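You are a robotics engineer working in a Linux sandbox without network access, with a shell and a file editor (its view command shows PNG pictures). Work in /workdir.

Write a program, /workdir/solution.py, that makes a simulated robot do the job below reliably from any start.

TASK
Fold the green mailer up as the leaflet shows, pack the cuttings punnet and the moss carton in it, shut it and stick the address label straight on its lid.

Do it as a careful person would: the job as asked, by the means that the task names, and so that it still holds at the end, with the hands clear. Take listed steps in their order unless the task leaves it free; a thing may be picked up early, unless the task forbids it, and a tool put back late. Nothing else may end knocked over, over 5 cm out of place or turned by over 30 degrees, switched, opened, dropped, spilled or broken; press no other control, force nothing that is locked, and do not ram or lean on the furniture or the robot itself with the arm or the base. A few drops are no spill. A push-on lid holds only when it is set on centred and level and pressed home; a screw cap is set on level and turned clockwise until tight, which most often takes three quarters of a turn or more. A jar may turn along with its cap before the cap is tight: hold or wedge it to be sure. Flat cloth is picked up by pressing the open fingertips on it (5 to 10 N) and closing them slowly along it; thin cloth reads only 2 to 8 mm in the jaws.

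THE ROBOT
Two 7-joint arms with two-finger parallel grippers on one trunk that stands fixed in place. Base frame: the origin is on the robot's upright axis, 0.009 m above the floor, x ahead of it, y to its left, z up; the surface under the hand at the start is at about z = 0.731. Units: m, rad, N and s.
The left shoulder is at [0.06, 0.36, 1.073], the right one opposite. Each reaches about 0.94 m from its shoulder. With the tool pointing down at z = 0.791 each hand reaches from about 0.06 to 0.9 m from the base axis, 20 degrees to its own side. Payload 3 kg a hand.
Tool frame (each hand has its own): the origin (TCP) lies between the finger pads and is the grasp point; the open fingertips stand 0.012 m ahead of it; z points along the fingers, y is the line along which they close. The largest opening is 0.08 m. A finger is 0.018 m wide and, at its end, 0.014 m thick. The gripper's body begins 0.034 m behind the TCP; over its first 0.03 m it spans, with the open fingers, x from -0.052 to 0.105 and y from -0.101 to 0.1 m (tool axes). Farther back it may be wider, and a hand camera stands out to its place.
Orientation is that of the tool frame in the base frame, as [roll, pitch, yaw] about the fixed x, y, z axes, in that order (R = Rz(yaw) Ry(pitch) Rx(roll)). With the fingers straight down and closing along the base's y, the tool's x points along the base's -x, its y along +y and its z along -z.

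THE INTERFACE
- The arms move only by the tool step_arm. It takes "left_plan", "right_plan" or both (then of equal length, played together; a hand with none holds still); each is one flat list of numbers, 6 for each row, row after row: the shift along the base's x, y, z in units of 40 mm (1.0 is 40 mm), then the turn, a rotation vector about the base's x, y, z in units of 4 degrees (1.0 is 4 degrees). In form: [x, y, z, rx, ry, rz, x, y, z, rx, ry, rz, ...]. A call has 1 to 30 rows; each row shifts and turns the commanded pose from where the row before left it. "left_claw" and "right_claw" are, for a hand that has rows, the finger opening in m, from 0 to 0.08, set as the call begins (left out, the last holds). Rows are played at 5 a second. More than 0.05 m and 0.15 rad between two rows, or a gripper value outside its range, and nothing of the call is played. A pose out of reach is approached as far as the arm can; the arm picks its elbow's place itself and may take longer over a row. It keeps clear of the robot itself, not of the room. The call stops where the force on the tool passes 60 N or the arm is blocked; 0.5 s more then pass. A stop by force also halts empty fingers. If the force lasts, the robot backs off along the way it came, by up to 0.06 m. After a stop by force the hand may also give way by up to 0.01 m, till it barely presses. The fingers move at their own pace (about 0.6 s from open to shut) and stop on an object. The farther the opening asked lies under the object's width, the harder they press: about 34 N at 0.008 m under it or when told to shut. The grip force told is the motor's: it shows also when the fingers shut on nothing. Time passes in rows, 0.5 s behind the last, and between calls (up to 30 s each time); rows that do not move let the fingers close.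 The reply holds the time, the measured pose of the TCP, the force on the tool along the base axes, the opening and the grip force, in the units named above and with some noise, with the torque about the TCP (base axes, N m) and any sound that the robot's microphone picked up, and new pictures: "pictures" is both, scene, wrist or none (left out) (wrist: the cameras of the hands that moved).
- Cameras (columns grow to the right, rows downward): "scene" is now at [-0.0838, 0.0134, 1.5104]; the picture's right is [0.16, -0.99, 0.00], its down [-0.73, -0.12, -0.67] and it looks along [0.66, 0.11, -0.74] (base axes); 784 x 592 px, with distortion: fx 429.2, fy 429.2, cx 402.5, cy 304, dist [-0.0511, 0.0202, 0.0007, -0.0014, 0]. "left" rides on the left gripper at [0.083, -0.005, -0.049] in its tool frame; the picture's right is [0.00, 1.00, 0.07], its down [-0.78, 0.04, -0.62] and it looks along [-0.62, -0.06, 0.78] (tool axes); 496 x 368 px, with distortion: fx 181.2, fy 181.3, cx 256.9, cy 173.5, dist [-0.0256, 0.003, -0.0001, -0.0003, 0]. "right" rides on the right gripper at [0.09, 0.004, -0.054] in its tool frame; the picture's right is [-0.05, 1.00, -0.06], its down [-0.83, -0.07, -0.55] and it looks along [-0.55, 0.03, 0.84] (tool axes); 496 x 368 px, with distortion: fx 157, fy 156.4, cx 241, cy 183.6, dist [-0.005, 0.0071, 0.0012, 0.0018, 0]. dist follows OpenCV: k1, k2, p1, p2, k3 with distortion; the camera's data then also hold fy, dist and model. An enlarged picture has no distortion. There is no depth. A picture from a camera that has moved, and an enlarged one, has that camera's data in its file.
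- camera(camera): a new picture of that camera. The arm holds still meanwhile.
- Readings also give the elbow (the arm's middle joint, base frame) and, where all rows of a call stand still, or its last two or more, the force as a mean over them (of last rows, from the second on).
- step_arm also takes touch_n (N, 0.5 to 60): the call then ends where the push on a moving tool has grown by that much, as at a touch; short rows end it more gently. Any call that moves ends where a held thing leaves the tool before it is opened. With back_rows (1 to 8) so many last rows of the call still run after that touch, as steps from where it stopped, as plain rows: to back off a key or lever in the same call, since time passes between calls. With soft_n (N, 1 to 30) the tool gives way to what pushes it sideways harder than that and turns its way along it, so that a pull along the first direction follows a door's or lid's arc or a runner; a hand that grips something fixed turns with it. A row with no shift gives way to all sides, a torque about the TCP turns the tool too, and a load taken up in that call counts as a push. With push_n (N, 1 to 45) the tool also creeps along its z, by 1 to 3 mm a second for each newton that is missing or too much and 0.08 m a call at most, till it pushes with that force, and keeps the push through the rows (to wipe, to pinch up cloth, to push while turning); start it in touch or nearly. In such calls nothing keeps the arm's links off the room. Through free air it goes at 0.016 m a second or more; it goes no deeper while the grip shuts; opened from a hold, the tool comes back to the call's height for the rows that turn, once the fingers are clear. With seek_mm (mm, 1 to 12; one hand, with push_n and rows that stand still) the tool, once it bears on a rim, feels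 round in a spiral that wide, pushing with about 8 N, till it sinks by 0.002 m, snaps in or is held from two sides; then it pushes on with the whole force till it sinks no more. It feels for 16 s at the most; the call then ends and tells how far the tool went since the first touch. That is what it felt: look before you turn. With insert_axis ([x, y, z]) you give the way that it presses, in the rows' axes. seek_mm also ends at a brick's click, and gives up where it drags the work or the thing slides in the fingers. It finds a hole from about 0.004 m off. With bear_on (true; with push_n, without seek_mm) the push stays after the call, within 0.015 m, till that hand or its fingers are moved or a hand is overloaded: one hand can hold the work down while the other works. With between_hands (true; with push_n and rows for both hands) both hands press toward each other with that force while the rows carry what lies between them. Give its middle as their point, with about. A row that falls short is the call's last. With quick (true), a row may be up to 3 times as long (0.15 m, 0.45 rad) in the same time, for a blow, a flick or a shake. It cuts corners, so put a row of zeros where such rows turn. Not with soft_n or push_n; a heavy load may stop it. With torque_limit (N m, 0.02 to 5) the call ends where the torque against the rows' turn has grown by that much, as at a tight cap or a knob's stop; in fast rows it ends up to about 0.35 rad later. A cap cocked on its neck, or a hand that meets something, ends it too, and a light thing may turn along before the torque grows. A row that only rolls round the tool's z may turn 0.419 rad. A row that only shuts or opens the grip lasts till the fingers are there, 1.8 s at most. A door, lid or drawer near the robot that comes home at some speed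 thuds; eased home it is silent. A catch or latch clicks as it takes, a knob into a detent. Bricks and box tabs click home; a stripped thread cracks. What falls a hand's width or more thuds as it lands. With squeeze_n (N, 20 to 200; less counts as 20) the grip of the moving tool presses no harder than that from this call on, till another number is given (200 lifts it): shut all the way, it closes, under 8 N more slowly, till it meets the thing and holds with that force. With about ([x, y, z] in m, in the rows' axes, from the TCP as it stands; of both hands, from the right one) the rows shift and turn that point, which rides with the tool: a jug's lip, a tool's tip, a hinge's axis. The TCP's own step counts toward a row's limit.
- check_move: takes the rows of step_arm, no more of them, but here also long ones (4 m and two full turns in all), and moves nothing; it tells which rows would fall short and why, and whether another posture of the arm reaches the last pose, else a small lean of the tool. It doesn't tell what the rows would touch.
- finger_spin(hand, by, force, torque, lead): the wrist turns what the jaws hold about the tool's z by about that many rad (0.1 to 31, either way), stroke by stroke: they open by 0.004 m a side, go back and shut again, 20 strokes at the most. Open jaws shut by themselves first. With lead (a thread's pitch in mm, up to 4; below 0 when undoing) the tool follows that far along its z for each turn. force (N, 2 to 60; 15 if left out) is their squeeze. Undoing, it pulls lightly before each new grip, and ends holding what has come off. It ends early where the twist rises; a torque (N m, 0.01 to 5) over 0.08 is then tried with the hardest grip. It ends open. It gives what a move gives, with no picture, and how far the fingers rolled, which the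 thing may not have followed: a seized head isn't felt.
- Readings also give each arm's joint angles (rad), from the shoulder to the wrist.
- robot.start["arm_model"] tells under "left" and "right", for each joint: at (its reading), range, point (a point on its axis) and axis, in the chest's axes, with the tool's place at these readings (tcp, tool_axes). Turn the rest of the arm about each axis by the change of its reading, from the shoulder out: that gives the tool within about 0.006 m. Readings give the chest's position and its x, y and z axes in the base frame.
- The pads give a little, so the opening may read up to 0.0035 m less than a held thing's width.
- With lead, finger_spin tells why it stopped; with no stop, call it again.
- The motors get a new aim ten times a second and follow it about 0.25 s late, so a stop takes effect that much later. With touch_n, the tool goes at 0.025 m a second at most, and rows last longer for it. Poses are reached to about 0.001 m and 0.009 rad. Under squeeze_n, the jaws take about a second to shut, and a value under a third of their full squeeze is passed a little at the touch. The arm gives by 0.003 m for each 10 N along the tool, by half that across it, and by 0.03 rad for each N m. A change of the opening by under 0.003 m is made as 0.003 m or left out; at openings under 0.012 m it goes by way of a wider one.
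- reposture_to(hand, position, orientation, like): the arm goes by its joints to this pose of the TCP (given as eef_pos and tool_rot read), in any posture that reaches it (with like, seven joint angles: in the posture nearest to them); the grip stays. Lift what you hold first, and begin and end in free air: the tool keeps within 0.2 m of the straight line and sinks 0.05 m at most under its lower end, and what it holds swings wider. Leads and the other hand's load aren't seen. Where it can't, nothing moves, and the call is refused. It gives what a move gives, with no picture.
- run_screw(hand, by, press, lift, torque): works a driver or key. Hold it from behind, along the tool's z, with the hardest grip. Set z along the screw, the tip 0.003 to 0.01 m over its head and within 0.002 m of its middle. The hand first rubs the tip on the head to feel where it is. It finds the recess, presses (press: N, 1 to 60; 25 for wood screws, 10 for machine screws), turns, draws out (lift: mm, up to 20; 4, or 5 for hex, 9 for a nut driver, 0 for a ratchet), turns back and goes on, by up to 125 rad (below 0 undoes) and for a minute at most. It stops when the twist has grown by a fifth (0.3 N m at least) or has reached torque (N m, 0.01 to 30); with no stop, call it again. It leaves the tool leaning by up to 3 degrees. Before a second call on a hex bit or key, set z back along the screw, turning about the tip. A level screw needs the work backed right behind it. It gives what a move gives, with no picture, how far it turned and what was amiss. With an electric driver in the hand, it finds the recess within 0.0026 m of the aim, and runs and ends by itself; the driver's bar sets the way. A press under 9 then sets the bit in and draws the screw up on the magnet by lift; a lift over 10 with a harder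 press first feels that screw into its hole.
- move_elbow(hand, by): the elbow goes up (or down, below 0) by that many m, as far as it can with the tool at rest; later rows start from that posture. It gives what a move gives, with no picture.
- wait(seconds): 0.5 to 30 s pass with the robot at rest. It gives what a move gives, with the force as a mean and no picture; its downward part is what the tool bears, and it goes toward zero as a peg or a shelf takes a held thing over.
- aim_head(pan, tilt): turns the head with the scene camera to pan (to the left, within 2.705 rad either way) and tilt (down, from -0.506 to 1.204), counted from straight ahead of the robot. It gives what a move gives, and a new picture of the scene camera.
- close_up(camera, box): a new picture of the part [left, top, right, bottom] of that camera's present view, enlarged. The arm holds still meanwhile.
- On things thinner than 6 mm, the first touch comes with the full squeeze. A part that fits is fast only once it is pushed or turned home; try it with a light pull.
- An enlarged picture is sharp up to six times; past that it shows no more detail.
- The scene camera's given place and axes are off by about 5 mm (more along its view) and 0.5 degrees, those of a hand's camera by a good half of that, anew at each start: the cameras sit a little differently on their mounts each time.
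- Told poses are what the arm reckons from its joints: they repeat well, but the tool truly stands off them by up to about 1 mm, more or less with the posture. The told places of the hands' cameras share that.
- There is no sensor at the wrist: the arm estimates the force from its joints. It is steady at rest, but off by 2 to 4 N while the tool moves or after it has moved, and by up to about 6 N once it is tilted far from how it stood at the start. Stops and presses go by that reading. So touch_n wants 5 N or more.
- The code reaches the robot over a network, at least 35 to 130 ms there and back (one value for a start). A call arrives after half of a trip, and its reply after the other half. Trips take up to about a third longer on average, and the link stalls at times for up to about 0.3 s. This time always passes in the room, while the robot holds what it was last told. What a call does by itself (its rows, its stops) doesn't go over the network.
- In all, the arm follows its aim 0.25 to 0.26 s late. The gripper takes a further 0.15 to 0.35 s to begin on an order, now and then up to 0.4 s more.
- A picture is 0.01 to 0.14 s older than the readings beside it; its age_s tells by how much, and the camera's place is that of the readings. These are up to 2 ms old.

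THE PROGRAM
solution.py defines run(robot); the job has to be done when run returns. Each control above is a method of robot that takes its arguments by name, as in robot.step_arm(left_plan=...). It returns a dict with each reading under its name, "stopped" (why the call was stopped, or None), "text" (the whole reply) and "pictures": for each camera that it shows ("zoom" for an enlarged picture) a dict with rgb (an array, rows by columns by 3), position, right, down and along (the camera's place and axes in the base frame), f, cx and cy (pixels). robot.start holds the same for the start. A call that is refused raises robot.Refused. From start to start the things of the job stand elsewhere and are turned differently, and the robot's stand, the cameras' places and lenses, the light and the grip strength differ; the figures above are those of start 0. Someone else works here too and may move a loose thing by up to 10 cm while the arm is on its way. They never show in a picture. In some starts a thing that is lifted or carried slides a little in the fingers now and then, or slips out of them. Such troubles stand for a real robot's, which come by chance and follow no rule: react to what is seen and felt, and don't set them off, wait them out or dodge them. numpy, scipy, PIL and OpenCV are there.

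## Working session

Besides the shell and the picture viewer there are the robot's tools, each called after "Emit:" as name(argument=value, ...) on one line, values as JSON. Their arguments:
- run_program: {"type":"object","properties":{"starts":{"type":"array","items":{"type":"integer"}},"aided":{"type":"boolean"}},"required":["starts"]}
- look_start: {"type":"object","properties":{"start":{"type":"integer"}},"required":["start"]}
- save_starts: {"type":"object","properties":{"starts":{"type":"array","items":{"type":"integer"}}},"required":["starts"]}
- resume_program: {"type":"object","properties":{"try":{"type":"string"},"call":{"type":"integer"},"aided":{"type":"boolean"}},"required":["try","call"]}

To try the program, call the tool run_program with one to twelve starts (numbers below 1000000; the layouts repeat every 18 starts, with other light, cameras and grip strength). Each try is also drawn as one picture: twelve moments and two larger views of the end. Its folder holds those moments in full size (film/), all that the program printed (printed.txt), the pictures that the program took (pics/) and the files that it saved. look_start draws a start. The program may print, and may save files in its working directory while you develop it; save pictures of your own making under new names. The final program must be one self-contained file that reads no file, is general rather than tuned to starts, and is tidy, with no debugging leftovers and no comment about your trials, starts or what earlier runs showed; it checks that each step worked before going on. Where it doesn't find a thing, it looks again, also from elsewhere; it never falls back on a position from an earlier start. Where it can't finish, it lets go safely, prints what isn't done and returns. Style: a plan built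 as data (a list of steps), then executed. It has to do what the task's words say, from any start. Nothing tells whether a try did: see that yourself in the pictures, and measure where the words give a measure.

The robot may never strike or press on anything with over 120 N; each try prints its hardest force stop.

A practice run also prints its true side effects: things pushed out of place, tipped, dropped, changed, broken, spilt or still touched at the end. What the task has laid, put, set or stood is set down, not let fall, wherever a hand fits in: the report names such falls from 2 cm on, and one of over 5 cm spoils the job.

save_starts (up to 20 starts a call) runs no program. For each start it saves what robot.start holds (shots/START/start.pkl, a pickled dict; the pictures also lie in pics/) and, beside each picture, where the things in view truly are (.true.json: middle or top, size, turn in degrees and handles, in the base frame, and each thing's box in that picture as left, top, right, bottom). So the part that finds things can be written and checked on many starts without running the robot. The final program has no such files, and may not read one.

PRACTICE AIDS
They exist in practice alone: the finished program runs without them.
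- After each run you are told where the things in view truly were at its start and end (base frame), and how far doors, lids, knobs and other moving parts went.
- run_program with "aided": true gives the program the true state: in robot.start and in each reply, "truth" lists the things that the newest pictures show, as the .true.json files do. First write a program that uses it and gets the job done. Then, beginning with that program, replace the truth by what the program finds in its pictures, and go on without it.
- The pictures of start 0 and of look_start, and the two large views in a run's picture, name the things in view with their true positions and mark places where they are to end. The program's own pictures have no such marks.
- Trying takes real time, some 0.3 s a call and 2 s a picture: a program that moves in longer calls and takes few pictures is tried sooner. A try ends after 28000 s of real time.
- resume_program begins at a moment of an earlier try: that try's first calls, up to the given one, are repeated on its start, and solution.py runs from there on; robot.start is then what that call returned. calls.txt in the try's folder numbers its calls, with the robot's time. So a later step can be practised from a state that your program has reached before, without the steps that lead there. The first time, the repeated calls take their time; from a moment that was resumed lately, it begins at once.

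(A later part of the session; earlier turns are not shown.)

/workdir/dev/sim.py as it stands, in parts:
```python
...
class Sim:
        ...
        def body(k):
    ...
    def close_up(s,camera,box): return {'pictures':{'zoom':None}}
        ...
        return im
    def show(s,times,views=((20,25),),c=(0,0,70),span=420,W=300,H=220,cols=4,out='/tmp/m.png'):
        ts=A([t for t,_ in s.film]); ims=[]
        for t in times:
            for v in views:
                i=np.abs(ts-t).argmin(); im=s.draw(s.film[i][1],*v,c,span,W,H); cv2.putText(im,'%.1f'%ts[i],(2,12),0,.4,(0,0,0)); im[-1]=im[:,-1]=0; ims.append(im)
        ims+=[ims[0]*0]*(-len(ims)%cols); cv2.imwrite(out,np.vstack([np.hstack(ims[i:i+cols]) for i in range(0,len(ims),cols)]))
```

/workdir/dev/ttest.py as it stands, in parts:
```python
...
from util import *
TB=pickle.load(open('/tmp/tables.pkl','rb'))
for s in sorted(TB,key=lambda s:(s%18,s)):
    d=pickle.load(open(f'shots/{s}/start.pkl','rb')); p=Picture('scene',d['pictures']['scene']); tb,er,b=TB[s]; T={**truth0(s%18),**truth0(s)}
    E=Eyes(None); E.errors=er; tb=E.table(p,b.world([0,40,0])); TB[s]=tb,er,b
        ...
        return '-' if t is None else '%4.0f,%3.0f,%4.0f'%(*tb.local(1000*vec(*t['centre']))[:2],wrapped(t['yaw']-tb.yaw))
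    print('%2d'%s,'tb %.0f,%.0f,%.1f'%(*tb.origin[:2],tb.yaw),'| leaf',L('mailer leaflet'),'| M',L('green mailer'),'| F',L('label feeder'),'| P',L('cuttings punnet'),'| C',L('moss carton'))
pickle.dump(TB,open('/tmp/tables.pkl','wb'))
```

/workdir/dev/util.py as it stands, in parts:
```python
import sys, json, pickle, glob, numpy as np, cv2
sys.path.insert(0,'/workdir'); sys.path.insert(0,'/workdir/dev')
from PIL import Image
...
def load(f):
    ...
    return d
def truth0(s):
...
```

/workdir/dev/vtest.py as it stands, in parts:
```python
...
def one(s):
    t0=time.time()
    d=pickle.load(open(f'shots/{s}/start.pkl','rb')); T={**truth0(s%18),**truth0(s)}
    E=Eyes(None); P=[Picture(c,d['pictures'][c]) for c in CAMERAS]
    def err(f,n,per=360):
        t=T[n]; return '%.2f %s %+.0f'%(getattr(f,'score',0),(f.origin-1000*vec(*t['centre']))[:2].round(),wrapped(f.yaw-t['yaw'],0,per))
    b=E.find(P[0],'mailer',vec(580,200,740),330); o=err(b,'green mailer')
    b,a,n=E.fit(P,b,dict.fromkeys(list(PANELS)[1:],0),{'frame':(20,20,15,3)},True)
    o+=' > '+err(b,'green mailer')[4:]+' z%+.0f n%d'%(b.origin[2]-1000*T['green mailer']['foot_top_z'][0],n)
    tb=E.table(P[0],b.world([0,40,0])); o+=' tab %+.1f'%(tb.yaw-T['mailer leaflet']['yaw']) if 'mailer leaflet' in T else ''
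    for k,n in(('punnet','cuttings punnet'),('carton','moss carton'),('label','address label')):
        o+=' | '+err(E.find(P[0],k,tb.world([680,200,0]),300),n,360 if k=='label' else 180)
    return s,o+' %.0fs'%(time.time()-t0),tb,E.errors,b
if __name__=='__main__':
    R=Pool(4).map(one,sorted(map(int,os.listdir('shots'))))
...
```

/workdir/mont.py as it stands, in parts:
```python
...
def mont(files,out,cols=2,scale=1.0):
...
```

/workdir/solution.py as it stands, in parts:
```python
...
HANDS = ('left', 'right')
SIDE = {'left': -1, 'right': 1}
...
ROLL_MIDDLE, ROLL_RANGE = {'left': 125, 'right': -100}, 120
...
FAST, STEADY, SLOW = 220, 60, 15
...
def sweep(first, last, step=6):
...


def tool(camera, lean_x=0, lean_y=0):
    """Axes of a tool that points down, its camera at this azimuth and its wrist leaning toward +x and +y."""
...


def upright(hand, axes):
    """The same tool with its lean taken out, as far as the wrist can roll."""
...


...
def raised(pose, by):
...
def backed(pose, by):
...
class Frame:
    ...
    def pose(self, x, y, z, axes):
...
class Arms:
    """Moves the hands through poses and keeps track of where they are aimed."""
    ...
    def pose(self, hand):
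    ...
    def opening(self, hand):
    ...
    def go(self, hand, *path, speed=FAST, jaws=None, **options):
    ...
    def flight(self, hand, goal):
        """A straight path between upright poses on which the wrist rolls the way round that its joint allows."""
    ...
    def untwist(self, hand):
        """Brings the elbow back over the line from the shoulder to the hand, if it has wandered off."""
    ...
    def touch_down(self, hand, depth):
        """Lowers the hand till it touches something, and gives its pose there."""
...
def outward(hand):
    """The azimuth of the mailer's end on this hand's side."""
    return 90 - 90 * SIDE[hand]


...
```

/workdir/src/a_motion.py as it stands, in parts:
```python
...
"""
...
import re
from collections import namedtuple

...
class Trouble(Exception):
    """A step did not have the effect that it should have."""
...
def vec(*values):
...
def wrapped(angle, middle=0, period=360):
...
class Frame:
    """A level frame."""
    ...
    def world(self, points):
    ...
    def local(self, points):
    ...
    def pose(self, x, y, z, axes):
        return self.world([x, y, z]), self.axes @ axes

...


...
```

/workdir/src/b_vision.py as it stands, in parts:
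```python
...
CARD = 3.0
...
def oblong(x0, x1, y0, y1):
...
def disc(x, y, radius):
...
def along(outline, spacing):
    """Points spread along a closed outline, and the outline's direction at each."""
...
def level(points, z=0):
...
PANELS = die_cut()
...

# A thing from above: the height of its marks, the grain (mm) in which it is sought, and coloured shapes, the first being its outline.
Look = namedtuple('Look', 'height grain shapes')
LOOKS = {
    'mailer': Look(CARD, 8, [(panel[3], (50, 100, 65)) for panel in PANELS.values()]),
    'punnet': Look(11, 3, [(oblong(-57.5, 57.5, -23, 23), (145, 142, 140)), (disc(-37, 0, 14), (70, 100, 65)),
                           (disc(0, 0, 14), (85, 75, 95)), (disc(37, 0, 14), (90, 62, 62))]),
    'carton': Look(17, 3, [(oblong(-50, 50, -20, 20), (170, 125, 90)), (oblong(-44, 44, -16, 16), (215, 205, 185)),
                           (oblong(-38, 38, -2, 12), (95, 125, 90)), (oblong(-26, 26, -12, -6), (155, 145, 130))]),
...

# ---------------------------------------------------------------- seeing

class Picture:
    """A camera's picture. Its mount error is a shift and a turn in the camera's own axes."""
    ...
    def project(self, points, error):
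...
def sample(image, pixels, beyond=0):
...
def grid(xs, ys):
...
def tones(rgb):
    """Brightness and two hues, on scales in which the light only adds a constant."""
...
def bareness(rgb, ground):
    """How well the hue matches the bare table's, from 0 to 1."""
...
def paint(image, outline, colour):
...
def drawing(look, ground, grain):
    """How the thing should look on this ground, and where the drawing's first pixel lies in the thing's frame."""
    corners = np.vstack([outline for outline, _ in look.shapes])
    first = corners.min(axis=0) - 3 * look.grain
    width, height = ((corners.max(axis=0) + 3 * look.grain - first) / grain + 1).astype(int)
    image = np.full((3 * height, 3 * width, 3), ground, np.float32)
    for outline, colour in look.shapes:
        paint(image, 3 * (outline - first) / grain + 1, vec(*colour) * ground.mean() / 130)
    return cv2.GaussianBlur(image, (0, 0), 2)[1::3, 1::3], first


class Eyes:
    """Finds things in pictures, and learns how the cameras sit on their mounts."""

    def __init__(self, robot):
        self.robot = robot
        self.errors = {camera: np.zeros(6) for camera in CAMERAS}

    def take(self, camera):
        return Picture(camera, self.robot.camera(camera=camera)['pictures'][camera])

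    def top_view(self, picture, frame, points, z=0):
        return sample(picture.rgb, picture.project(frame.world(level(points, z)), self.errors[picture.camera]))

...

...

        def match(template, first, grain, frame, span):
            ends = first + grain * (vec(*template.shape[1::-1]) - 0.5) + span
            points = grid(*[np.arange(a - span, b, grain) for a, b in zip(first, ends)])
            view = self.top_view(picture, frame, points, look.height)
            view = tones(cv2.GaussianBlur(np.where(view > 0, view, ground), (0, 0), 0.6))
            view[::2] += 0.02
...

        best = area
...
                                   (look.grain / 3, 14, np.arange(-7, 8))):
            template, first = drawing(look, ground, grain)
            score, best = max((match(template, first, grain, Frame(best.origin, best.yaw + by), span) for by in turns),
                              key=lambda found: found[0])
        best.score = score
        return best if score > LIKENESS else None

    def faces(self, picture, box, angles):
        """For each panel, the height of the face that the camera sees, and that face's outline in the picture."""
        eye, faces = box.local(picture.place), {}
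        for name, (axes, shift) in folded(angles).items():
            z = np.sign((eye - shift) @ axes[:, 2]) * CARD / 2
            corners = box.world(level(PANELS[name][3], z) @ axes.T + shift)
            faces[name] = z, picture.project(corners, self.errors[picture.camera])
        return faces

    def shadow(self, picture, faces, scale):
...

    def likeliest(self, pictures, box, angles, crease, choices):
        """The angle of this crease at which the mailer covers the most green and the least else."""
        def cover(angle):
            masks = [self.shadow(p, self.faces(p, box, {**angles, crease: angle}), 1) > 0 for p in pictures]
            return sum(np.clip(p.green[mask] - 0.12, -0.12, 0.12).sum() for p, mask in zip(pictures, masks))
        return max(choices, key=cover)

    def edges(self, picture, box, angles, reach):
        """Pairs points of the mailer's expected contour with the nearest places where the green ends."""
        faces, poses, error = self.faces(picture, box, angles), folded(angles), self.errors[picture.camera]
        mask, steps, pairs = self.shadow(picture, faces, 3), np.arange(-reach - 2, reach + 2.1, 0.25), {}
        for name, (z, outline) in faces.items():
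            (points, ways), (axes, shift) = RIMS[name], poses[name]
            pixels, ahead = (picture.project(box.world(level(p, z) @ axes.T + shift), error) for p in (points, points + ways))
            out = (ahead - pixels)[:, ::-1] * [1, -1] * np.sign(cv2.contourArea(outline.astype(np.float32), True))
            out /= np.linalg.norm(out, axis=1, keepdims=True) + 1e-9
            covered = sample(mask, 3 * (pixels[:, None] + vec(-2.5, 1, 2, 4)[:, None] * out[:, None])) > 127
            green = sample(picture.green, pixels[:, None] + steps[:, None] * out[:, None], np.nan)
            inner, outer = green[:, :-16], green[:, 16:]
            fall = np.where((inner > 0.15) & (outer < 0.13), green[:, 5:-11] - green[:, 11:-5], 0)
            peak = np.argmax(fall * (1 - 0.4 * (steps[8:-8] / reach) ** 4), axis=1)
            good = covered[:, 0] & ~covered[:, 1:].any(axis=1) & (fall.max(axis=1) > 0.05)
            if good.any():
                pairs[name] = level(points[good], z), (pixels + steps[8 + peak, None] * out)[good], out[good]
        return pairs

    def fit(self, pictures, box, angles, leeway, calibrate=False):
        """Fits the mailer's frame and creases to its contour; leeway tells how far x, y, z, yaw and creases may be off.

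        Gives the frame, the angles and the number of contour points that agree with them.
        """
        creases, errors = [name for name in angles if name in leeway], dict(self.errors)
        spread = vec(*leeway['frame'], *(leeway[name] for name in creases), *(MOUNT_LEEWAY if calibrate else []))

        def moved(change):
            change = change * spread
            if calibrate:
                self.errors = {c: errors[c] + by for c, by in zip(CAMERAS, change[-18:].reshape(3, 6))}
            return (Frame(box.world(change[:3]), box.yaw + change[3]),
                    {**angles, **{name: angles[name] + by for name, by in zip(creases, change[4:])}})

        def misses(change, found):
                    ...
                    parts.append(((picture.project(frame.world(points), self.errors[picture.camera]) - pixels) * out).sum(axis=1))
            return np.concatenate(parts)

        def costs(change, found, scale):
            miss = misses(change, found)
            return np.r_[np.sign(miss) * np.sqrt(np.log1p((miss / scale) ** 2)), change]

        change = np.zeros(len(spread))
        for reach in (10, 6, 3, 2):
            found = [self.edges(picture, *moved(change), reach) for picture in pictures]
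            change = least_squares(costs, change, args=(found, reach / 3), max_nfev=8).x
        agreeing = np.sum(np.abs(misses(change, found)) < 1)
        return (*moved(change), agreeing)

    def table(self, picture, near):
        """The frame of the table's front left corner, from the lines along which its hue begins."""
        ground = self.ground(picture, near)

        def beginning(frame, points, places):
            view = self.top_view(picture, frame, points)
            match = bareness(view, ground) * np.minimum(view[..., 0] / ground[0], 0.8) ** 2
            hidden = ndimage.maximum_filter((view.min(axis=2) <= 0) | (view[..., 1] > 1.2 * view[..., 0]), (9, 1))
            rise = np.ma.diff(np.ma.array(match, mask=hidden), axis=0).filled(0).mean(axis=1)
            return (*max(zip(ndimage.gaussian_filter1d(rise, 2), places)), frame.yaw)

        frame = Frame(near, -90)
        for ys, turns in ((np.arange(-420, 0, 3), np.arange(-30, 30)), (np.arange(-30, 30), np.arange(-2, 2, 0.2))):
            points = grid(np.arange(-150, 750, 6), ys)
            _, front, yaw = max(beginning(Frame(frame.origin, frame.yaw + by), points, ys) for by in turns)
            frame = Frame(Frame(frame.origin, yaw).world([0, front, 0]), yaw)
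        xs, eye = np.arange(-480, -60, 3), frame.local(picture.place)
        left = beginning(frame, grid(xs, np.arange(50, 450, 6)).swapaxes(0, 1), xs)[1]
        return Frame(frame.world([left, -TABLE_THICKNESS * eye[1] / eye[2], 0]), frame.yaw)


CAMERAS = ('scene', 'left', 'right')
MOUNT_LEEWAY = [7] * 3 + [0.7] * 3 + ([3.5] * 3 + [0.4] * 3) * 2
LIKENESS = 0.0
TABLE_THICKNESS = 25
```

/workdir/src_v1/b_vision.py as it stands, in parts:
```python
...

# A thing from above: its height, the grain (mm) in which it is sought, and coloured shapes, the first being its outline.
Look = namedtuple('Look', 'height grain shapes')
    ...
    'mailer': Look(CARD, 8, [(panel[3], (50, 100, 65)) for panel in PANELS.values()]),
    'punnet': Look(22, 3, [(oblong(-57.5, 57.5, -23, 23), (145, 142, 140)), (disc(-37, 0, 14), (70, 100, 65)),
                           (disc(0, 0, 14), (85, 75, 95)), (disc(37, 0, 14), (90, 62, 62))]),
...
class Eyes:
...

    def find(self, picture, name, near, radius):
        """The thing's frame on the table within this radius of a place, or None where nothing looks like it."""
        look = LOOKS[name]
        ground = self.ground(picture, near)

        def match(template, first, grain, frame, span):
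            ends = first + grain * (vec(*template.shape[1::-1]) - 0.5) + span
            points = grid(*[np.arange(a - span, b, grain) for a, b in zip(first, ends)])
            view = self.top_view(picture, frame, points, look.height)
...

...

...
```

```bash
cd /workdir && cp -r src src_v1 && python3 - <<'E'
s=open('src/b_vision.py').read()
a=s.index("    def find(self, picture, name, near, radius):"); b=s.index("    def faces(self")
s=s[:a]+'''    def find(self, picture, name, area, extent):
        """The thing's frame, no farther than this (x, y) from the area's origin, or None where nothing looks like it."""
        look, ground = LOOKS[name], self.ground(picture, area.origin)

        def match(template, first, grain, frame, span):
            ends = first + grain * (vec(*template.shape[1::-1]) - 0.5) + span
            points = grid(*[np.arange(a - span, b, grain) for a, b in zip(first, ends)])
            view = self.top_view(picture, frame, points, look.height)
            view = tones(cv2.GaussianBlur(np.where(view > 0, view, ground), (0, 0), 0.6))
            view[::2] += 0.02
            scores = cv2.matchTemplate(view, tones(template), cv2.TM_CCOEFF_NORMED)
            places = frame.world(level(points[:scores.shape[0], :scores.shape[1]] - first))
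            scores[(np.abs(area.local(places)[..., :2]) > extent).any(axis=2)] = -1
            return scores.max(), Frame(places.reshape(-1, 3)[scores.argmax()], frame.yaw)

        best = area
        for grain, span, turns in ((look.grain, np.hypot(*extent), np.arange(0, 360, 10)),
                                   (look.grain / 3, 14, np.arange(-7, 8))):
            template, first = drawing(look, ground, grain)
            score, best = max((match(template, first, grain, Frame(best.origin, best.yaw + by), span) for by in turns),
                              key=lambda found: found[0])
        best.score = score
        return best if score > LIKENESS else None

'''+s[b:]
s=s.replace("'punnet': Look(22, 3,","'punnet': Look(11, 3,").replace("its height, the grain","the height of its marks, the grain")
open('src/b_vision.py','w').write(s)
s=open('src/a_motion.py').read()
s=s.replace("import re\n","import heapq\nimport itertools\nimport re\n")
s=s.replace('''        return self.world([x, y, z]), self.axes @ axes
''','''        return self.world([x, y, z]), self.axes @ axes

    def moved(self, x=0, y=0, z=0, yaw=0):
        return Frame(self.world([x, y, z]), self.yaw + yaw)
''')
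open('src/a_motion.py','w').write(s)
E
git mv 2>/dev/null; mv src/c_steps.py src/e_steps.py
cat > src/c_bench.py <<'E'


# ---------------------------------------------------------------- room on the table

def rim(*outlines):
    return np.vstack([along(outline, 12)[0] for outline in outlines])


def gap(a, b):
    return np.linalg.norm((a.origin - b.origin)[:2])


# Seen from above: the body of an upright hand, and how far the folding reaches low down and at the feeder's height.
HAND_BODY = rim(oblong(-23, 23, -102, 102), oblong(-52, 105, -15, 15))
LOW_REACH = [oblong(-275, 272, -60, 60), oblong(-145, 145, -130, 285)]
HIGH_REACH = rim(oblong(0, 278, -141, 141), oblong(0, 305, -85, 85), oblong(0, 322, -60, 60), oblong(0, 355, -80, -5),
                 oblong(-135, 135, 0, 195), oblong(-80, 80, 0, 275))


class Bench:
    """A map of the table, in the frame of its front left corner, with all that is not bare top or a thing of the job."""

    FIRST, GRAIN = vec(-300, -300), 3

    def __init__(self, eyes, picture, frame, things):
        self.frame = frame
        points = self.FIRST + self.GRAIN * grid(np.arange(520), np.arange(320))
        view = cv2.GaussianBlur(eyes.top_view(picture, frame, points), (0, 0), 1)
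        ground, eye = eyes.ground(picture, frame.world([600, 200, 0])), frame.local(picture.place)
        odd = (bareness(view, ground) < 0.4) | (view[..., 1] < 0.55 * ground[1])
        self.clutter = (odd & (points > (15, 10)).all(axis=2)).astype(np.uint8)
        self.clutter[(points < 200).all(axis=2)] = 0
        known = np.zeros_like(self.clutter)
        for name, place in things.items():
            for outline, _ in LOOKS[name].shapes:
                foot = frame.local(place.world(level(outline)))
                top = eye + (foot - eye) * eye[2] / (eye[2] - LOOKS[name].height)
                paint(known, cv2.convexHull(self.cells(frame, np.vstack([foot, top])[:, :2]))[:, 0], 1)
        self.clutter[ndimage.distance_transform_edt(known == 0) < 22 / self.GRAIN] = 0
        self.clutter = cv2.morphologyEx(self.clutter, cv2.MORPH_OPEN, np.ones((4, 4)))

    def cells(self, frame, points):
        return ((self.frame.local(frame.world(level(points)))[:, :2] - self.FIRST) / self.GRAIN).astype(np.float32)

    def inset(self, frame, points):
        """How far each of these points lies within the table's front and left edges."""
        return self.frame.local(frame.world(level(points)))[:, :2].min(axis=1)

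    def clearance(self, shapes):
        """A function that tells how far points of a frame are from the clutter and from these (frame, outline) shapes."""
        mask = self.clutter.copy()
        for frame, outline in shapes:
            paint(mask, self.cells(frame, outline), 1)
        distance = self.GRAIN * (ndimage.distance_transform_edt(mask == 0) - ndimage.distance_transform_edt(mask))
        return lambda frame, points: sample(distance, self.cells(frame, points)[None]).min()


def route(start, toll, remaining, step, twist):
    """The cheapest chain of frames from this one to one where nothing remains; toll tells what passing a frame costs."""
    queue, seen = [(0, 0, [(0, 0, 0)])], {(0, 0, 0)}

    def frame(cell):
        return start.moved(step * cell[0], step * cell[1], 0, twist * cell[2])

    while len(seen) < 40000:
        _, cost, chain = heapq.heappop(queue)
        if remaining(frame(chain[-1])) <= 0:
            return [frame(cell) for cell in chain]
        for move in itertools.product((-1, 0, 1), repeat=3):
            cell = tuple(a + b for a, b in zip(chain[-1], move))
            if cell not in seen:
                seen.add(cell)
                total = cost + step * np.linalg.norm(move) * (1 + toll(frame(cell)))
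                heapq.heappush(queue, (total + remaining(frame(cell)), total, chain + [cell]))
    raise Trouble('there is no room on the table')
E
cat > build.sh <<'E'
cd /workdir; cat src/[a-f]_*.py > final.py; if [ "$1" = final ]; then cp final.py solution.py; else cat final.py src/x_test.py src/dev.py > solution.py; fi
E
sh build.sh
cat > dev/btest.py <<'E'
import sys,pickle,time; sys.path[:0]=['/workdir','/workdir/dev']
from final import *
from util import *
from multiprocessing import Pool
cv2.setNumThreads(1)
TB=pickle.load(open('/tmp/tables.pkl','rb'))
def one(s):
    d=pickle.load(open(f'shots/{s}/start.pkl','rb')); p=Picture('scene',d['pictures']['scene']); tb,er,b=TB[s]; T={**truth0(s%18),**truth0(s)}
    E=Eyes(None); E.errors=er; th={'mailer':b}; o=''
    for k,n in(('punnet','cuttings punnet'),('carton','moss carton'),('label','address label')):
        f=E.find(p,k,tb.moved(650,170),(330,160)); t=T[n]; th[k]=Frame([*1000*vec(*t['centre'][:2]),tb.origin[2]],t['yaw'])
        o+=' | %.2f %s %+.0f'%(f.score,(f.origin-th[k].origin)[:2].round(),wrapped(f.yaw-t['yaw'],0,360 if k=='label' else 180))
    B=Bench(E,p,tb,th)
    im=np.clip(1.3*E.top_view(p,tb,B.FIRST+3*grid(np.arange(520),np.arange(320))),0,255).astype('u1'); im[B.clutter>0,0]=255
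    im=im[80:300,80:480][::-1].copy(); cv2.putText(im,str(s),(3,16),0,.6,(255,255,255),2)
    return s,o,im,B,th
if __name__=='__main__':
    R=Pool(2).map(one,sorted(TB))
    for r in R: print(*r[:2])
    mont([r[2] for r in R[:20]],'/tmp/m.png',4,.8)
    pickle.dump({r[0]:(r[3].clutter,(r[3].frame.origin,r[3].frame.yaw),{k:(f.origin,f.yaw) for k,f in r[4].items()}) for r in R},open('/workdir/dev/benches.pkl','wb'))
E
time python3 dev/btest.py; cp /tmp/tables.pkl dev/
```

```text
0  | 0.68 [-2. -2.] -3 | 0.61 [-0. -3.] -2 | 0.64 [ 4. -2.] +2
1  | 0.86 [ 1. -0.] +0 | 0.75 [ 2. -2.] +0 | 0.61 [ 4. -2.] +2
2  | 0.59 [ 1. -3.] -2 | 0.57 [ 4. -3.] +1 | 0.63 [ 7. -1.] +1
3  | 0.86 [-3. -4.] -1 | 0.66 [-2. -4.] +0 | 0.65 [ 1. -5.] +0
4  | 0.84 [ 2. -1.] -2 | 0.73 [ 3. -2.] +0 | 0.65 [ 5. -1.] +2
5  | 0.71 [ 2. -0.] -0 | 0.37 [3. 5.] -0 | 0.54 [ 8. -0.] -2
6  | 0.84 [ 1. -3.] +0 | 0.72 [ 6. -4.] +0 | 0.64 [ 7. -4.] +2
7  | 0.82 [-1. -1.] -1 | 0.56 [1. 0.] -1 | 0.68 [ 1. -0.] +0
8  | 0.86 [ 1. -4.] -0 | 0.70 [ 2. -5.] -0 | 0.70 [ 7. -4.] -0
9  | 0.62 [-5. -1.] -1 | 0.69 [-2. -3.] +0 | 0.68 [-1. -4.] +0
10  | 0.65 [-3. -0.] -0 | 0.54 [-2. -1.] -0 | 0.51 [ 2. -0.] +2
11  | 0.82 [ 1. -3.] +0 | 0.71 [ 7. -3.] +0 | 0.66 [ 4. -3.] -1
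12  | 0.86 [ 1. -5.] +0 | 0.63 [ 4. -6.] +0 | 0.70 [ 5. -5.] +0
13  | 0.81 [-5.  0.] +1 | 0.66 [-2.  0.] -0 | 0.64 [ 0. -0.] +3
14  | 0.85 [2. 1.] -1 | 0.82 [ 4. -0.] -1 | 0.67 [5. 0.] +0
15  | 0.84 [-1. -0.] -0 | 0.65 [ 1. -3.] -0 | 0.66 [ 3. -2.] -0
16  | 0.85 [ 0. -1.] -1 | 0.58 [ 2. -5.] -1 | 0.59 [ 5. -4.] +2
17  | 0.81 [ 3. -1.] +1 | 0.69 [ 4. -2.] -1 | 0.67 [7. 0.] +0
18  | 0.86 [-0. -0.] -0 | 0.66 [ 1. -1.] -0 | 0.63 [4. 0.] +3
19  | 0.84 [-5. -1.] -0 | 0.75 [-2. -3.] -0 | 0.64 [-0. -3.] +2
20  | 0.73 [ 0. -1.] -1 | 0.65 [ 3. -1.] +1 | 0.63 [5. 2.] +1
22  | 0.73 [4. 1.] -1 | 0.71 [5. 1.] +1 | 0.65 [8. 2.] +3
36  | 0.85 [1. 2.] +1 | 0.55 [2. 2.] -0 | 0.60 [5. 3.] +2
37  | 0.85 [-4. -3.] -0 | 0.70 [-3. -3.] -0 | 0.66 [ 0. -4.] +1
38  | 0.84 [-3.  1.] -0 | 0.78 [ 0. -0.] +1 | 0.61 [1. 1.] +1
40  | 0.83 [2. 1.] -1 | 0.67 [4. 1.] -0 | 0.62 [6. 1.] +3
real	0m41.130s
user	1m13.966s
sys	0m0.890s
```

View /tmp/m.png

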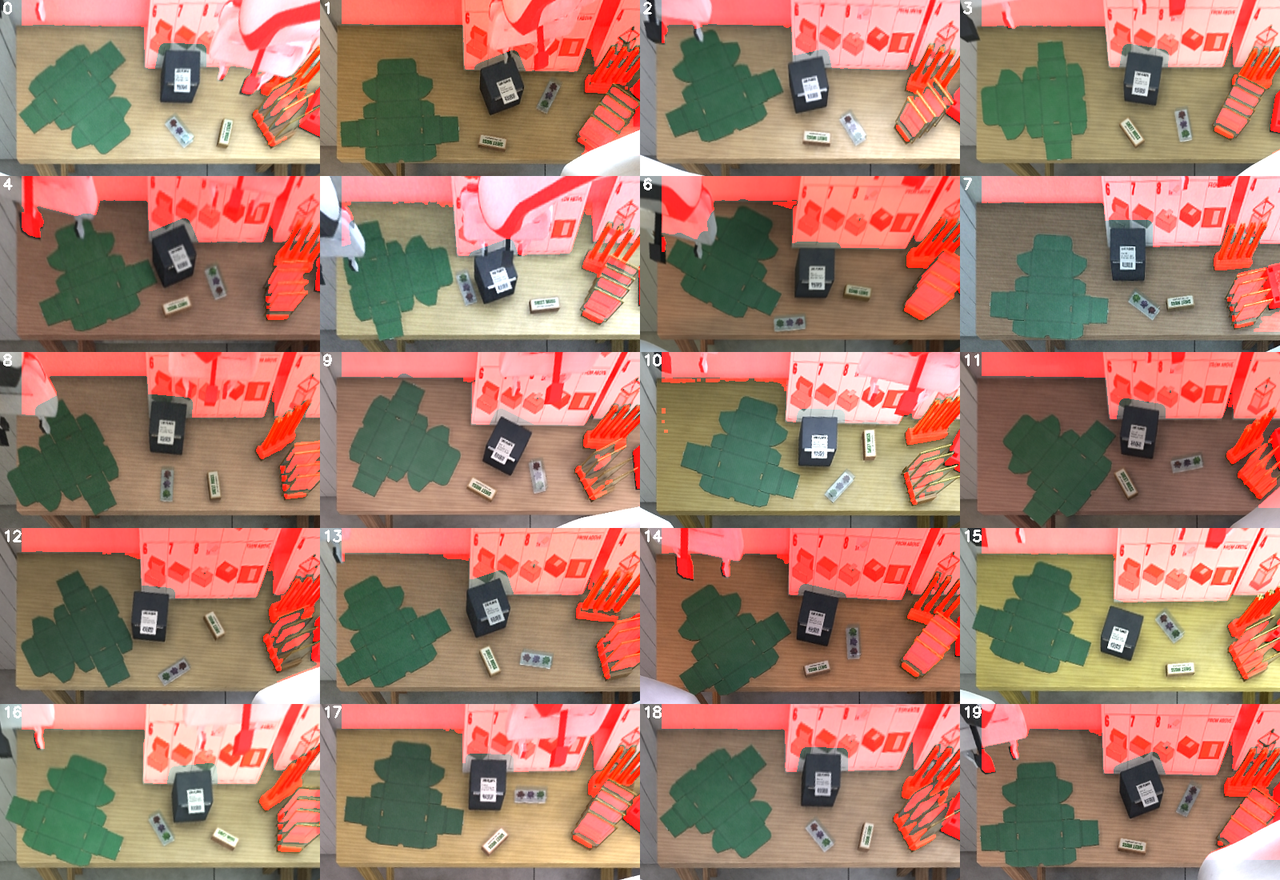

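```bash
cd /workdir && python3 - <<'E'
s=open('src/b_vision.py').read()
a=s.index("# A thing from above"); b=s.index("# ---------------------------------------------------------------- seeing")
s=s[:a]+'''# A thing from above: its height, the height of its marks, the grain in which it is sought, its coloured shapes
# (the first is its outline), and the colour around it where that is not the table's.
Look = namedtuple('Look', 'height marks grain shapes ground', defaults=[None])
PRINT = [(oblong(-26, 26, -38, 38), (220, 215, 210)), (oblong(-21, 21, 25, 34), (130, 128, 125)),
         (oblong(-19, 19, -31, -14), (140, 138, 135))]
LOOKS = {
    'mailer': Look(CARD, CARD, 8, [(panel[3], (50, 100, 65)) for panel in PANELS.values()]),
    'punnet': Look(22, 11, 3, [(oblong(-57.5, 57.5, -23, 23), (145, 142, 140)), (disc(-37, 0, 14), (70, 100, 65)),
                               (disc(0, 0, 14), (85, 75, 95)), (disc(37, 0, 14), (90, 62, 62))]),
    'carton': Look(17, 17, 3, [(oblong(-50, 50, -20, 20), (170, 125, 90)), (oblong(-44, 44, -16, 16), (215, 205, 185)),
                               (oblong(-38, 38, -2, 12), (95, 125, 90)), (oblong(-26, 26, -12, -6), (155, 145, 130))]),
    'feeder': Look(75, 75, 3, [(oblong(-60, 60, -14, 104), (55, 58, 68)), (oblong(-46, 46, -15, -7), (165, 165, 165)), *PRINT]),
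    'label': Look(0, 0, 2, PRINT, vec(55, 70, 65))}
CAMERAS = ('scene', 'left', 'right')
MOUNT_LEEWAY = [7] * 3 + [0.7] * 3 + ([3.5] * 3 + [0.4] * 3) * 2
LIKENESS = 0.3
TABLE_THICKNESS = 25


'''+s[b:]
s=s[:s.rindex("\n\nCAMERAS = (")]
s=s.replace("view = self.top_view(picture, frame, points, look.height)","view = self.top_view(picture, frame, points, look.marks)")
s=s.replace("look, ground = LOOKS[name], self.ground(picture, area.origin)","look = LOOKS[name]\n        ground = self.ground(picture, area.origin) if look.ground is None else look.ground")
s=s.replace('''    for outline, colour in look.shapes:
        paint(image, 3 * (outline - first) / grain + 1, vec(*colour) * ground.mean() / 130)''','''    light = ground.mean() / 130 if look.ground is None else 1
    for outline, colour in look.shapes:
        paint(image, 3 * (outline - first) / grain + 1, np.minimum(light * vec(*colour), 255))''')
s=s.replace('''    def top_view(self''','''    def close_up(self, frame, radius):
        """An enlarged picture of the scene camera around this frame."""
        whole = self.take('scene')
        pixels = whole.project(frame.world(level(disc(0, 0, radius))), self.errors['scene'])
        pixels = np.clip(pixels, 0, whole.green.shape[::-1]).astype(int)
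        box = [*pixels.min(axis=0).tolist(), *pixels.max(axis=0).tolist()]
        return Picture('scene', self.robot.close_up(camera='scene', box=box)['pictures']['zoom'])

    def top_view(self''')
a=s.index("    def likeliest"); b=s.index("    def edges")
s=s[:a]+'''    def cover(self, pictures, box, angles):
        """How much green the mailer would cover if it stood and were folded like this, less what else it would."""
        masks = [self.shadow(picture, self.faces(picture, box, angles), 1) > 0 for picture in pictures]
        return sum(np.clip(picture.green[mask] - 0.12, -0.06, 0.12).sum() for picture, mask in zip(pictures, masks))

'''+s[b:]
s=s.replace("Gives the frame, the angles and the number of contour points that agree with them.","Gives the frame, the angles and the share of the contour points seen that agree with them.")
s=s.replace('''        for reach in (10, 6, 3, 2):
            found = [self.edges(picture, *moved(change), reach) for picture in pictures]
            change = least_squares(costs, change, args=(found, reach / 3), max_nfev=8).x
        agreeing = np.sum(np.abs(misses(change, found)) < 1)
        return (*moved(change), agreeing)''','''        for reach in (10, 6, 3, 2):
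            found = [self.edges(picture, *moved(change), reach) for picture in pictures]
            change = least_squares(costs, change, args=(found, reach / 3), max_nfev=8).x
        left = np.abs(misses(change, [self.edges(picture, *moved(change), 10) for picture in pictures]))
        return (*moved(change), np.sum(left < 1.2) / (len(left) + 40))''')
s=s.replace("return (Frame(box.world(change[:3]), box.yaw + change[3]),\n                    {**angles, **{name: angles[name] + by for name, by in zip(creases, change[4:])}})","return box.moved(*change[:4]), {**angles, **{name: angles[name] + by for name, by in zip(creases, change[4:])}}")
s=s.replace("Frame(best.origin, best.yaw + by)","best.moved(yaw=by)").replace("Frame(frame.origin, frame.yaw + by)","frame.moved(yaw=by)")
s=s.replace("frame = Frame(Frame(frame.origin, yaw).world([0, front, 0]), yaw)","frame = Frame(frame.origin, yaw).moved(0, front)")
s=s.replace("return Frame(frame.world([left, -TABLE_THICKNESS * eye[1] / eye[2], 0]), frame.yaw)","return frame.moved(left, -TABLE_THICKNESS * eye[1] / eye[2])")
open('src/b_vision.py','w').write(s)
E
cat > src/d_job.py <<'E'


# ---------------------------------------------------------------- the state of the job

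FINGER = 13.3
FRONT = -90
RIGHT_SHOULDER = Frame([60, -360, 1073], 0)
WITHIN_REACH = Frame([560, 0, 735], 0), (340, 640)


def outward(hand):
    """The azimuth of the mailer's end on this hand's side."""
    return 90 - 90 * SIDE[hand]


class Job:
    """What is known of the table, of the things on it, of the mailer's creases and of how a hand holds the mailer."""

    def __init__(self, robot):
        self.robot, self.arms, self.eyes = robot, Arms(robot, robot.start), Eyes(robot)
        self.box = self.bench = self.station = self.packing = self.hold = None
        self.angles = dict.fromkeys(list(PANELS)[1:], 0.0)
        self.places, self.packed = {}, []

    def shapes(self, *names):
        return [(self.places[name], outline) for name in names if name not in self.packed for outline, _ in LOOKS[name].shapes]

    def park(self, hand, camera=None, jaws=None):
        """Takes the hand up and out to its own side of the mailer, upright, and rolls it there for what it does next."""
        arms, box = self.arms, self.box
        x, y, z = box.local(arms.aim[hand][0])
        out = box.world([SIDE[hand] * max(SIDE[hand] * x, 250), y, max(z, 150)]), upright(hand, arms.aim[hand][1])
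        arms.go(hand, raised(arms.aim[hand], max(0, 110 - z)), out)
        goal = box.pose(SIDE[hand] * 250, 0, 150, tool(outward(hand) if camera is None else camera))
        arms.go(hand, *arms.flight(hand, goal), jaws=jaws)
        arms.untwist(hand)

    def stand_aside(self, *hands):
        """Lifts the hands out of each other's way and out of the scene camera's view of the table."""
        for hand in hands:
            place, axes = self.arms.aim[hand]
            self.arms.go(hand, (vec(*place[:2], max(place[2], 1000)), upright(hand, axes)))
            self.arms.go(hand, *self.arms.flight(hand, (vec(500, -SIDE[hand] * 440, 1110), tool(180))), jaws=80)
            self.arms.untwist(hand)

    def let_go(self, hand):
        """Opens the fingers if they may be on the card, and draws them back."""
        arms = self.arms
        if 1 < arms.opening(hand) < 20:
            arms.grip(hand, 30)
        clear = raised(arms.pose(hand), 5)
        arms.go(hand, clear, backed(clear, 42), speed=STEADY)

    def take_hold(self, how=None, hand=None):
        """Has this hand hold the mailer in this way, or no hand at all."""
        if self.hold and self.hold != (how, hand):
            holder, self.hold = self.hold[1], None
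            self.let_go(holder)
        if how and not self.hold:
            how(self, hand)
            self.hold = how, hand

    def views(self, area):
        """Pictures of the area: from the head as it stands, from the head turned to it, and from a hand above it."""
        yield self.eyes.take('scene')
        x, y, z = area.origin - self.eyes.take('scene').place
        self.robot.aim_head(pan=float(np.arctan2(y, x)), tilt=float(min(np.arctan2(-z, np.hypot(x, y)), 1.2)))
        yield self.eyes.take('scene')
        hand = 'left' if area.origin[1] >= 0 else 'right'
        self.stand_aside(*HANDS)
        self.arms.go(hand, *self.arms.flight(hand, (area.origin + [-60, 0, 330], tool(180))))
        picture = self.eyes.take(hand)
        self.stand_aside(hand)
        yield picture

    def search(self, name, area, extent):
        for picture in self.views(area):
            place = self.eyes.find(picture, name, area, extent)
            if place:
                return place
        raise Trouble('the %s is nowhere to be seen' % name)

    def search_table(self, name):
        self.places[name] = self.search(name, self.bench.frame.moved(600, 180), (400, 175))

    def look(self, worked=None):
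        """Measures the mailer's place and creases; worked gives the range in which to seek creases that were just bent."""
        eyes, pictures = self.eyes, [self.eyes.take(camera) for camera in CAMERAS]
        box, angles = self.box, dict(self.angles)
        for stride in (0, 20):
            for step in (stride, stride / 2, stride / 4) if stride else ():
                for moves in (grid(*[np.arange(-6, 7) * step] * 2).reshape(-1, 2), np.outer(np.arange(-6, 7), [0, 0, 0, step / 3])):
                    box = max((box.moved(*move) for move in moves), key=lambda frame: eyes.cover(pictures, frame, angles))
            for crease, ends in 2 * list((worked or {}).items()):
                angles[crease] = max(sweep(*ends, 5), key=lambda angle: eyes.cover(pictures, box, {**angles, crease: angle}))
            leeway = {'frame': (6, 6, 0.01, 3), **{crease: 1.5 + abs(angle) / 30 for crease, angle in angles.items()}}
            *fitted, agreement = eyes.fit(pictures, box, angles, leeway)
            if agreement > 0.4:
                self.box, self.angles = fitted
                return
        raise Trouble('the mailer does not look as it should')

    def check(self, crease, least, most=180):
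        if not least <= self.angles[crease] <= most:
            raise Trouble('the %s stands at %.0f degrees' % (crease, self.angles[crease]))


# ---------------------------------------------------------------- getting ready

ITEMS = ('punnet', 'carton')
BLANK = rim(*[panel[3] for panel in PANELS.values()])
OPEN_BOX = [oblong(-92, 92, -56, 56), oblong(-82, 82, 0, 175)]
OPEN_FINGERS = rim(oblong(-11, 11, -54, 54))


def survey(job):
    """Finds the mailer, feels the table's height through it, and maps the table with what stands on it."""
    arms, eyes = job.arms, job.eyes
    job.stand_aside(*HANDS)
    box = job.search('mailer', *WITHIN_REACH)
    pictures = [eyes.take('scene')]
    box, _, _ = eyes.fit(pictures, box, job.angles, {'frame': (20, 20, 5, 3)})
    for camera in (215, 35):
        arms.go('left', *arms.flight('left', (box.world([0, 30, 170]), tool(camera))))
        pictures.append(eyes.take('left'))
    box, _, _ = eyes.fit(pictures, box, job.angles, {'frame': (20, 20, 15, 3)})
    arms.go('left', (box.world([0, 30, 18]), tool(camera)), jaws=40)
    box = Frame([*box.origin[:2], arms.touch_down('left', 35)[0][2] - CARD], box.yaw)
    job.stand_aside('left')
    job.box, _, agreement = eyes.fit(pictures, box, job.angles, {'frame': (10, 10, 0.01, 2)}, calibrate=True)
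    if agreement < 0.5:
        raise Trouble('the pictures of the flat mailer do not agree')
    table = eyes.table(pictures[0], job.box.world([0, 40, 0]))
    job.places = {name: job.search(name, table.moved(650, 180), (350, 175)) for name in ('feeder', *ITEMS)}
    job.bench = Bench(eyes, eyes.take('scene'), table, {'mailer': job.box, **job.places})


def choose_places(job):
    """Picks where to fold, with the front wall over the table's edge, and where to pack, within the right hand's reach."""
    bench = job.bench
    high, low = bench.clearance(job.shapes('feeder')), bench.clearance(job.shapes('feeder', *ITEMS))
    presses, low_reach, open_box = oblong(-162, 162, -42, 42), rim(*LOW_REACH), rim(*OPEN_BOX)

    def merit(frame):
        return (10 * min(high(frame, HIGH_REACH), 12) + 10 * min(bench.inset(frame, presses).min(), 16)
                + 0.4 * min(low(frame, low_reach), 8) - 0.3 * max(gap(frame, RIGHT_SHOULDER), 660)
                - max(gap(frame, RIGHT_SHOULDER), 780) - abs(frame.yaw - bench.frame.yaw)
                - 0.5 * abs(bench.frame.local(frame.origin)[1] - 76))

    job.station = job.packing = max((bench.frame.moved(x, y, 0, yaw) for x in range(165, 340, 5)
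                                     for y in range(64, 90, 6) for yaw in range(-10, 6, 2)), key=merit)
    while gap(job.packing, RIGHT_SHOULDER) > 690:
        further = job.packing.moved(5)
        if high(further, open_box) < 15 or bench.inset(further, OPEN_BOX[0]).min() < -15:
            break
        job.packing = further


def best_grip(room, place, roll, offsets):
    """Where on a thing (x, y, z, yaw in its frame) the right hand has most room for its body."""
    yaws = [wrapped(place.yaw + roll + flip, ROLL_MIDDLE['right']) for flip in (0, 180)]
    return max(((x, 0, 0, yaw - place.yaw) for x in offsets for yaw in yaws if abs(yaw - ROLL_MIDDLE['right']) <= ROLL_RANGE),
               key=lambda grip: min(room(place.moved(*grip), HAND_BODY), 16) - abs(grip[0]) / 5
               - abs(place.yaw + grip[3] - ROLL_MIDDLE['right']) / 100)


def grasp_frame(room, place):
    return place.moved(*best_grip(room, place, 0, range(-20, 21, 5)))


def hover(job, name, over):
    """Brings the right hand above the thing till its camera shows the thing there; over gives the hand's frame."""
    arms = job.arms
    for _ in range(5):
        expected = job.places[name]
        above = over(expected).pose(0, 0, 100, tool(0))
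        arms.go('right', raised(arms.aim['right'], max(0, above[0][2] - arms.aim['right'][0][2])), jaws=76)
        arms.go('right', *arms.flight('right', above))
        found = job.eyes.find(job.eyes.take('right'), name, expected, (120, 120))
        if found is None:
            job.stand_aside('right')
            job.search_table(name)
        else:
            job.places[name] = Frame(found.origin, wrapped(found.yaw, expected.yaw, 180))
            if gap(found, expected) < 15:
                return job.places[name]
    raise Trouble('the %s is not where it was seen' % name)


def slide(job, hand, frames, height, press, jaws):
    """Presses the open fingertips on a flat thing of this height and takes it along the table through these frames."""
    arms = job.arms
    arms.go(hand, *arms.flight(hand, frames[0].pose(0, 0, 100, tool(0))), frames[0].pose(0, 0, height + 8, tool(0)), jaws=jaws)
    top = frames[0].local(arms.touch_down(hand, 20)[0])[2]
    arms.go(hand, frames[0].pose(0, 0, top - press, tool(0)), speed=SLOW)
    arms.go(hand, *[frame.pose(0, 0, top - press, tool(0)) for frame in frames], speed=STEADY)
    arms.go(hand, raised(arms.aim[hand], 30), speed=STEADY)


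def make_room(job, name):
    """Slides the thing to the nearest place that is out of the folding's way and open to the hand."""
    bench, outline = job.bench, rim(LOOKS[name].shapes[0][0])
    others, box = job.shapes('feeder', *(set(ITEMS) - {name})), [(job.packing, part) for part in OPEN_BOX]
    high_now, high_later = bench.clearance(job.shapes('feeder')), bench.clearance(job.shapes('feeder') + box)
    low_now = bench.clearance(others + [(job.box, panel[3]) for panel in PANELS.values()])
    low_later, beside = bench.clearance(others + box + [(job.station, part) for part in LOW_REACH]), bench.clearance(others)

    def room(place):
        grasp = grasp_frame(high_later, place)
        return min(high_later(grasp, HAND_BODY) - 6, beside(grasp, OPEN_FINGERS), low_later(place, outline),
                   bench.inset(place, outline).min() + 10)

    def pressing(place):
        return best_grip(high_now, place, 90, [0])

    def toll(place, grip):
        hand = place.moved(*grip)
        tight = min(low_now(place, outline), high_now(hand, HAND_BODY), bench.inset(place, outline).min() + 10)
        return max(0, 10 - tight) + max(0, abs(hand.yaw - ROLL_MIDDLE['right']) - ROLL_RANGE)

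    for _ in range(4):
        if room(job.places[name]) >= 0:
            return
        start = hover(job, name, lambda place: place.moved(*pressing(place)))
        grip = pressing(start)
        places = route(start, lambda place: toll(place, grip), lambda place: 10 - room(place), 10, 5)
        slide(job, 'right', [place.moved(*grip) for place in places], LOOKS[name].height, 3, 56)
        job.places[name] = places[-1]
        hover(job, name, lambda place: place.moved(*pressing(place)))
    raise Trouble('the %s does not slide out of the way' % name)


def bring_to_edge(job):
    """Turns and slides the flat mailer to the folding place, stroke by stroke, pressing on one of its outer walls."""
    arms, bench, station = job.arms, job.bench, job.station
    high, low = bench.clearance(job.shapes('feeder')), bench.clearance(job.shapes('feeder', *ITEMS))

    def off(frame):
        return np.hypot(gap(frame, station), 2.5 * wrapped(frame.yaw - station.yaw))

    def toll(frame, grip):
        hand = frame.moved(*grip)
        tight = min(low(frame, BLANK), high(hand, HAND_BODY) - 5, bench.inset(hand, OPEN_FINGERS).min())
        return max(0, 15 - tight) + max(0, -30 - bench.inset(frame, BLANK).min()) / 50

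    job.stand_aside('right')
    for _ in range(8):
        box, by = job.box, wrapped(station.yaw - job.box.yaw)
        if off(box) < 6:
            return
        x = min((-120, 120), key=lambda wall: abs(bench.frame.local(box.world([wall, 0, 0]))[1] - 160) + wall / 20)
        grip = x, 0, 0, wrapped(box.yaw, ROLL_MIDDLE['left'] - np.clip(by / 2, -30, 30), 180) - box.yaw
        arms.go('left', *arms.flight('left', box.moved(*grip).pose(0, 0, 130, tool(0))))
        job.look()
        if gap(job.box, box) > 8:
            continue
        places = route(box, lambda frame: toll(frame, grip), lambda frame: 1.3 * (off(frame) - 18), 15, 6)
        hands = [place.moved(*grip) for place in (*places, Frame(station.origin, wrapped(station.yaw, places[-1].yaw)))]
        hands = list(itertools.takewhile(lambda hand: abs(hand.yaw - ROLL_MIDDLE['left']) <= ROLL_RANGE, hands))
        slide(job, 'left', hands, CARD, 6, 72)
        arms.go('left', raised(arms.aim['left'], 110))
        job.box = hands[-1].moved(yaw=-grip[3]).moved(-x)
        job.look()
    raise Trouble('the flat mailer does not follow the fingers')


def tune_cameras(job):
    """Measures how the cameras sit, from views of the flat mailer at the folding place."""
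    arms, eyes, pictures = job.arms, job.eyes, []
    for camera in (35, 125, 215):
        arms.go('left', *arms.flight('left', (job.box.world([0, 30, 150]), tool(camera))), jaws=80)
        pictures.append(eyes.take('left'))
    job.stand_aside('left')
    pictures.append(eyes.take('scene'))
    for hand, camera in (('left', None), ('right', FRONT), ('right', None)):
        job.park(hand, camera)
        pictures.append(eyes.take(hand))
    errors = dict(eyes.errors)
    box, _, agreement = eyes.fit(pictures, job.box, job.angles, {'frame': (10, 10, 0.01, 2)}, calibrate=True)
    if agreement < 0.6:
        eyes.errors = errors
        raise Trouble('the pictures of the flat mailer do not agree')
    job.box = box
E
sh build.sh; cat runs/033_start1/solution.py 2>/dev/null | sed -n '/^def label/,/^class Job/p' | head -80; ls runs/033_start1
```

```text
calls.txt
film
film.png
joints.txt
pics
printed.txt
solution.py
```

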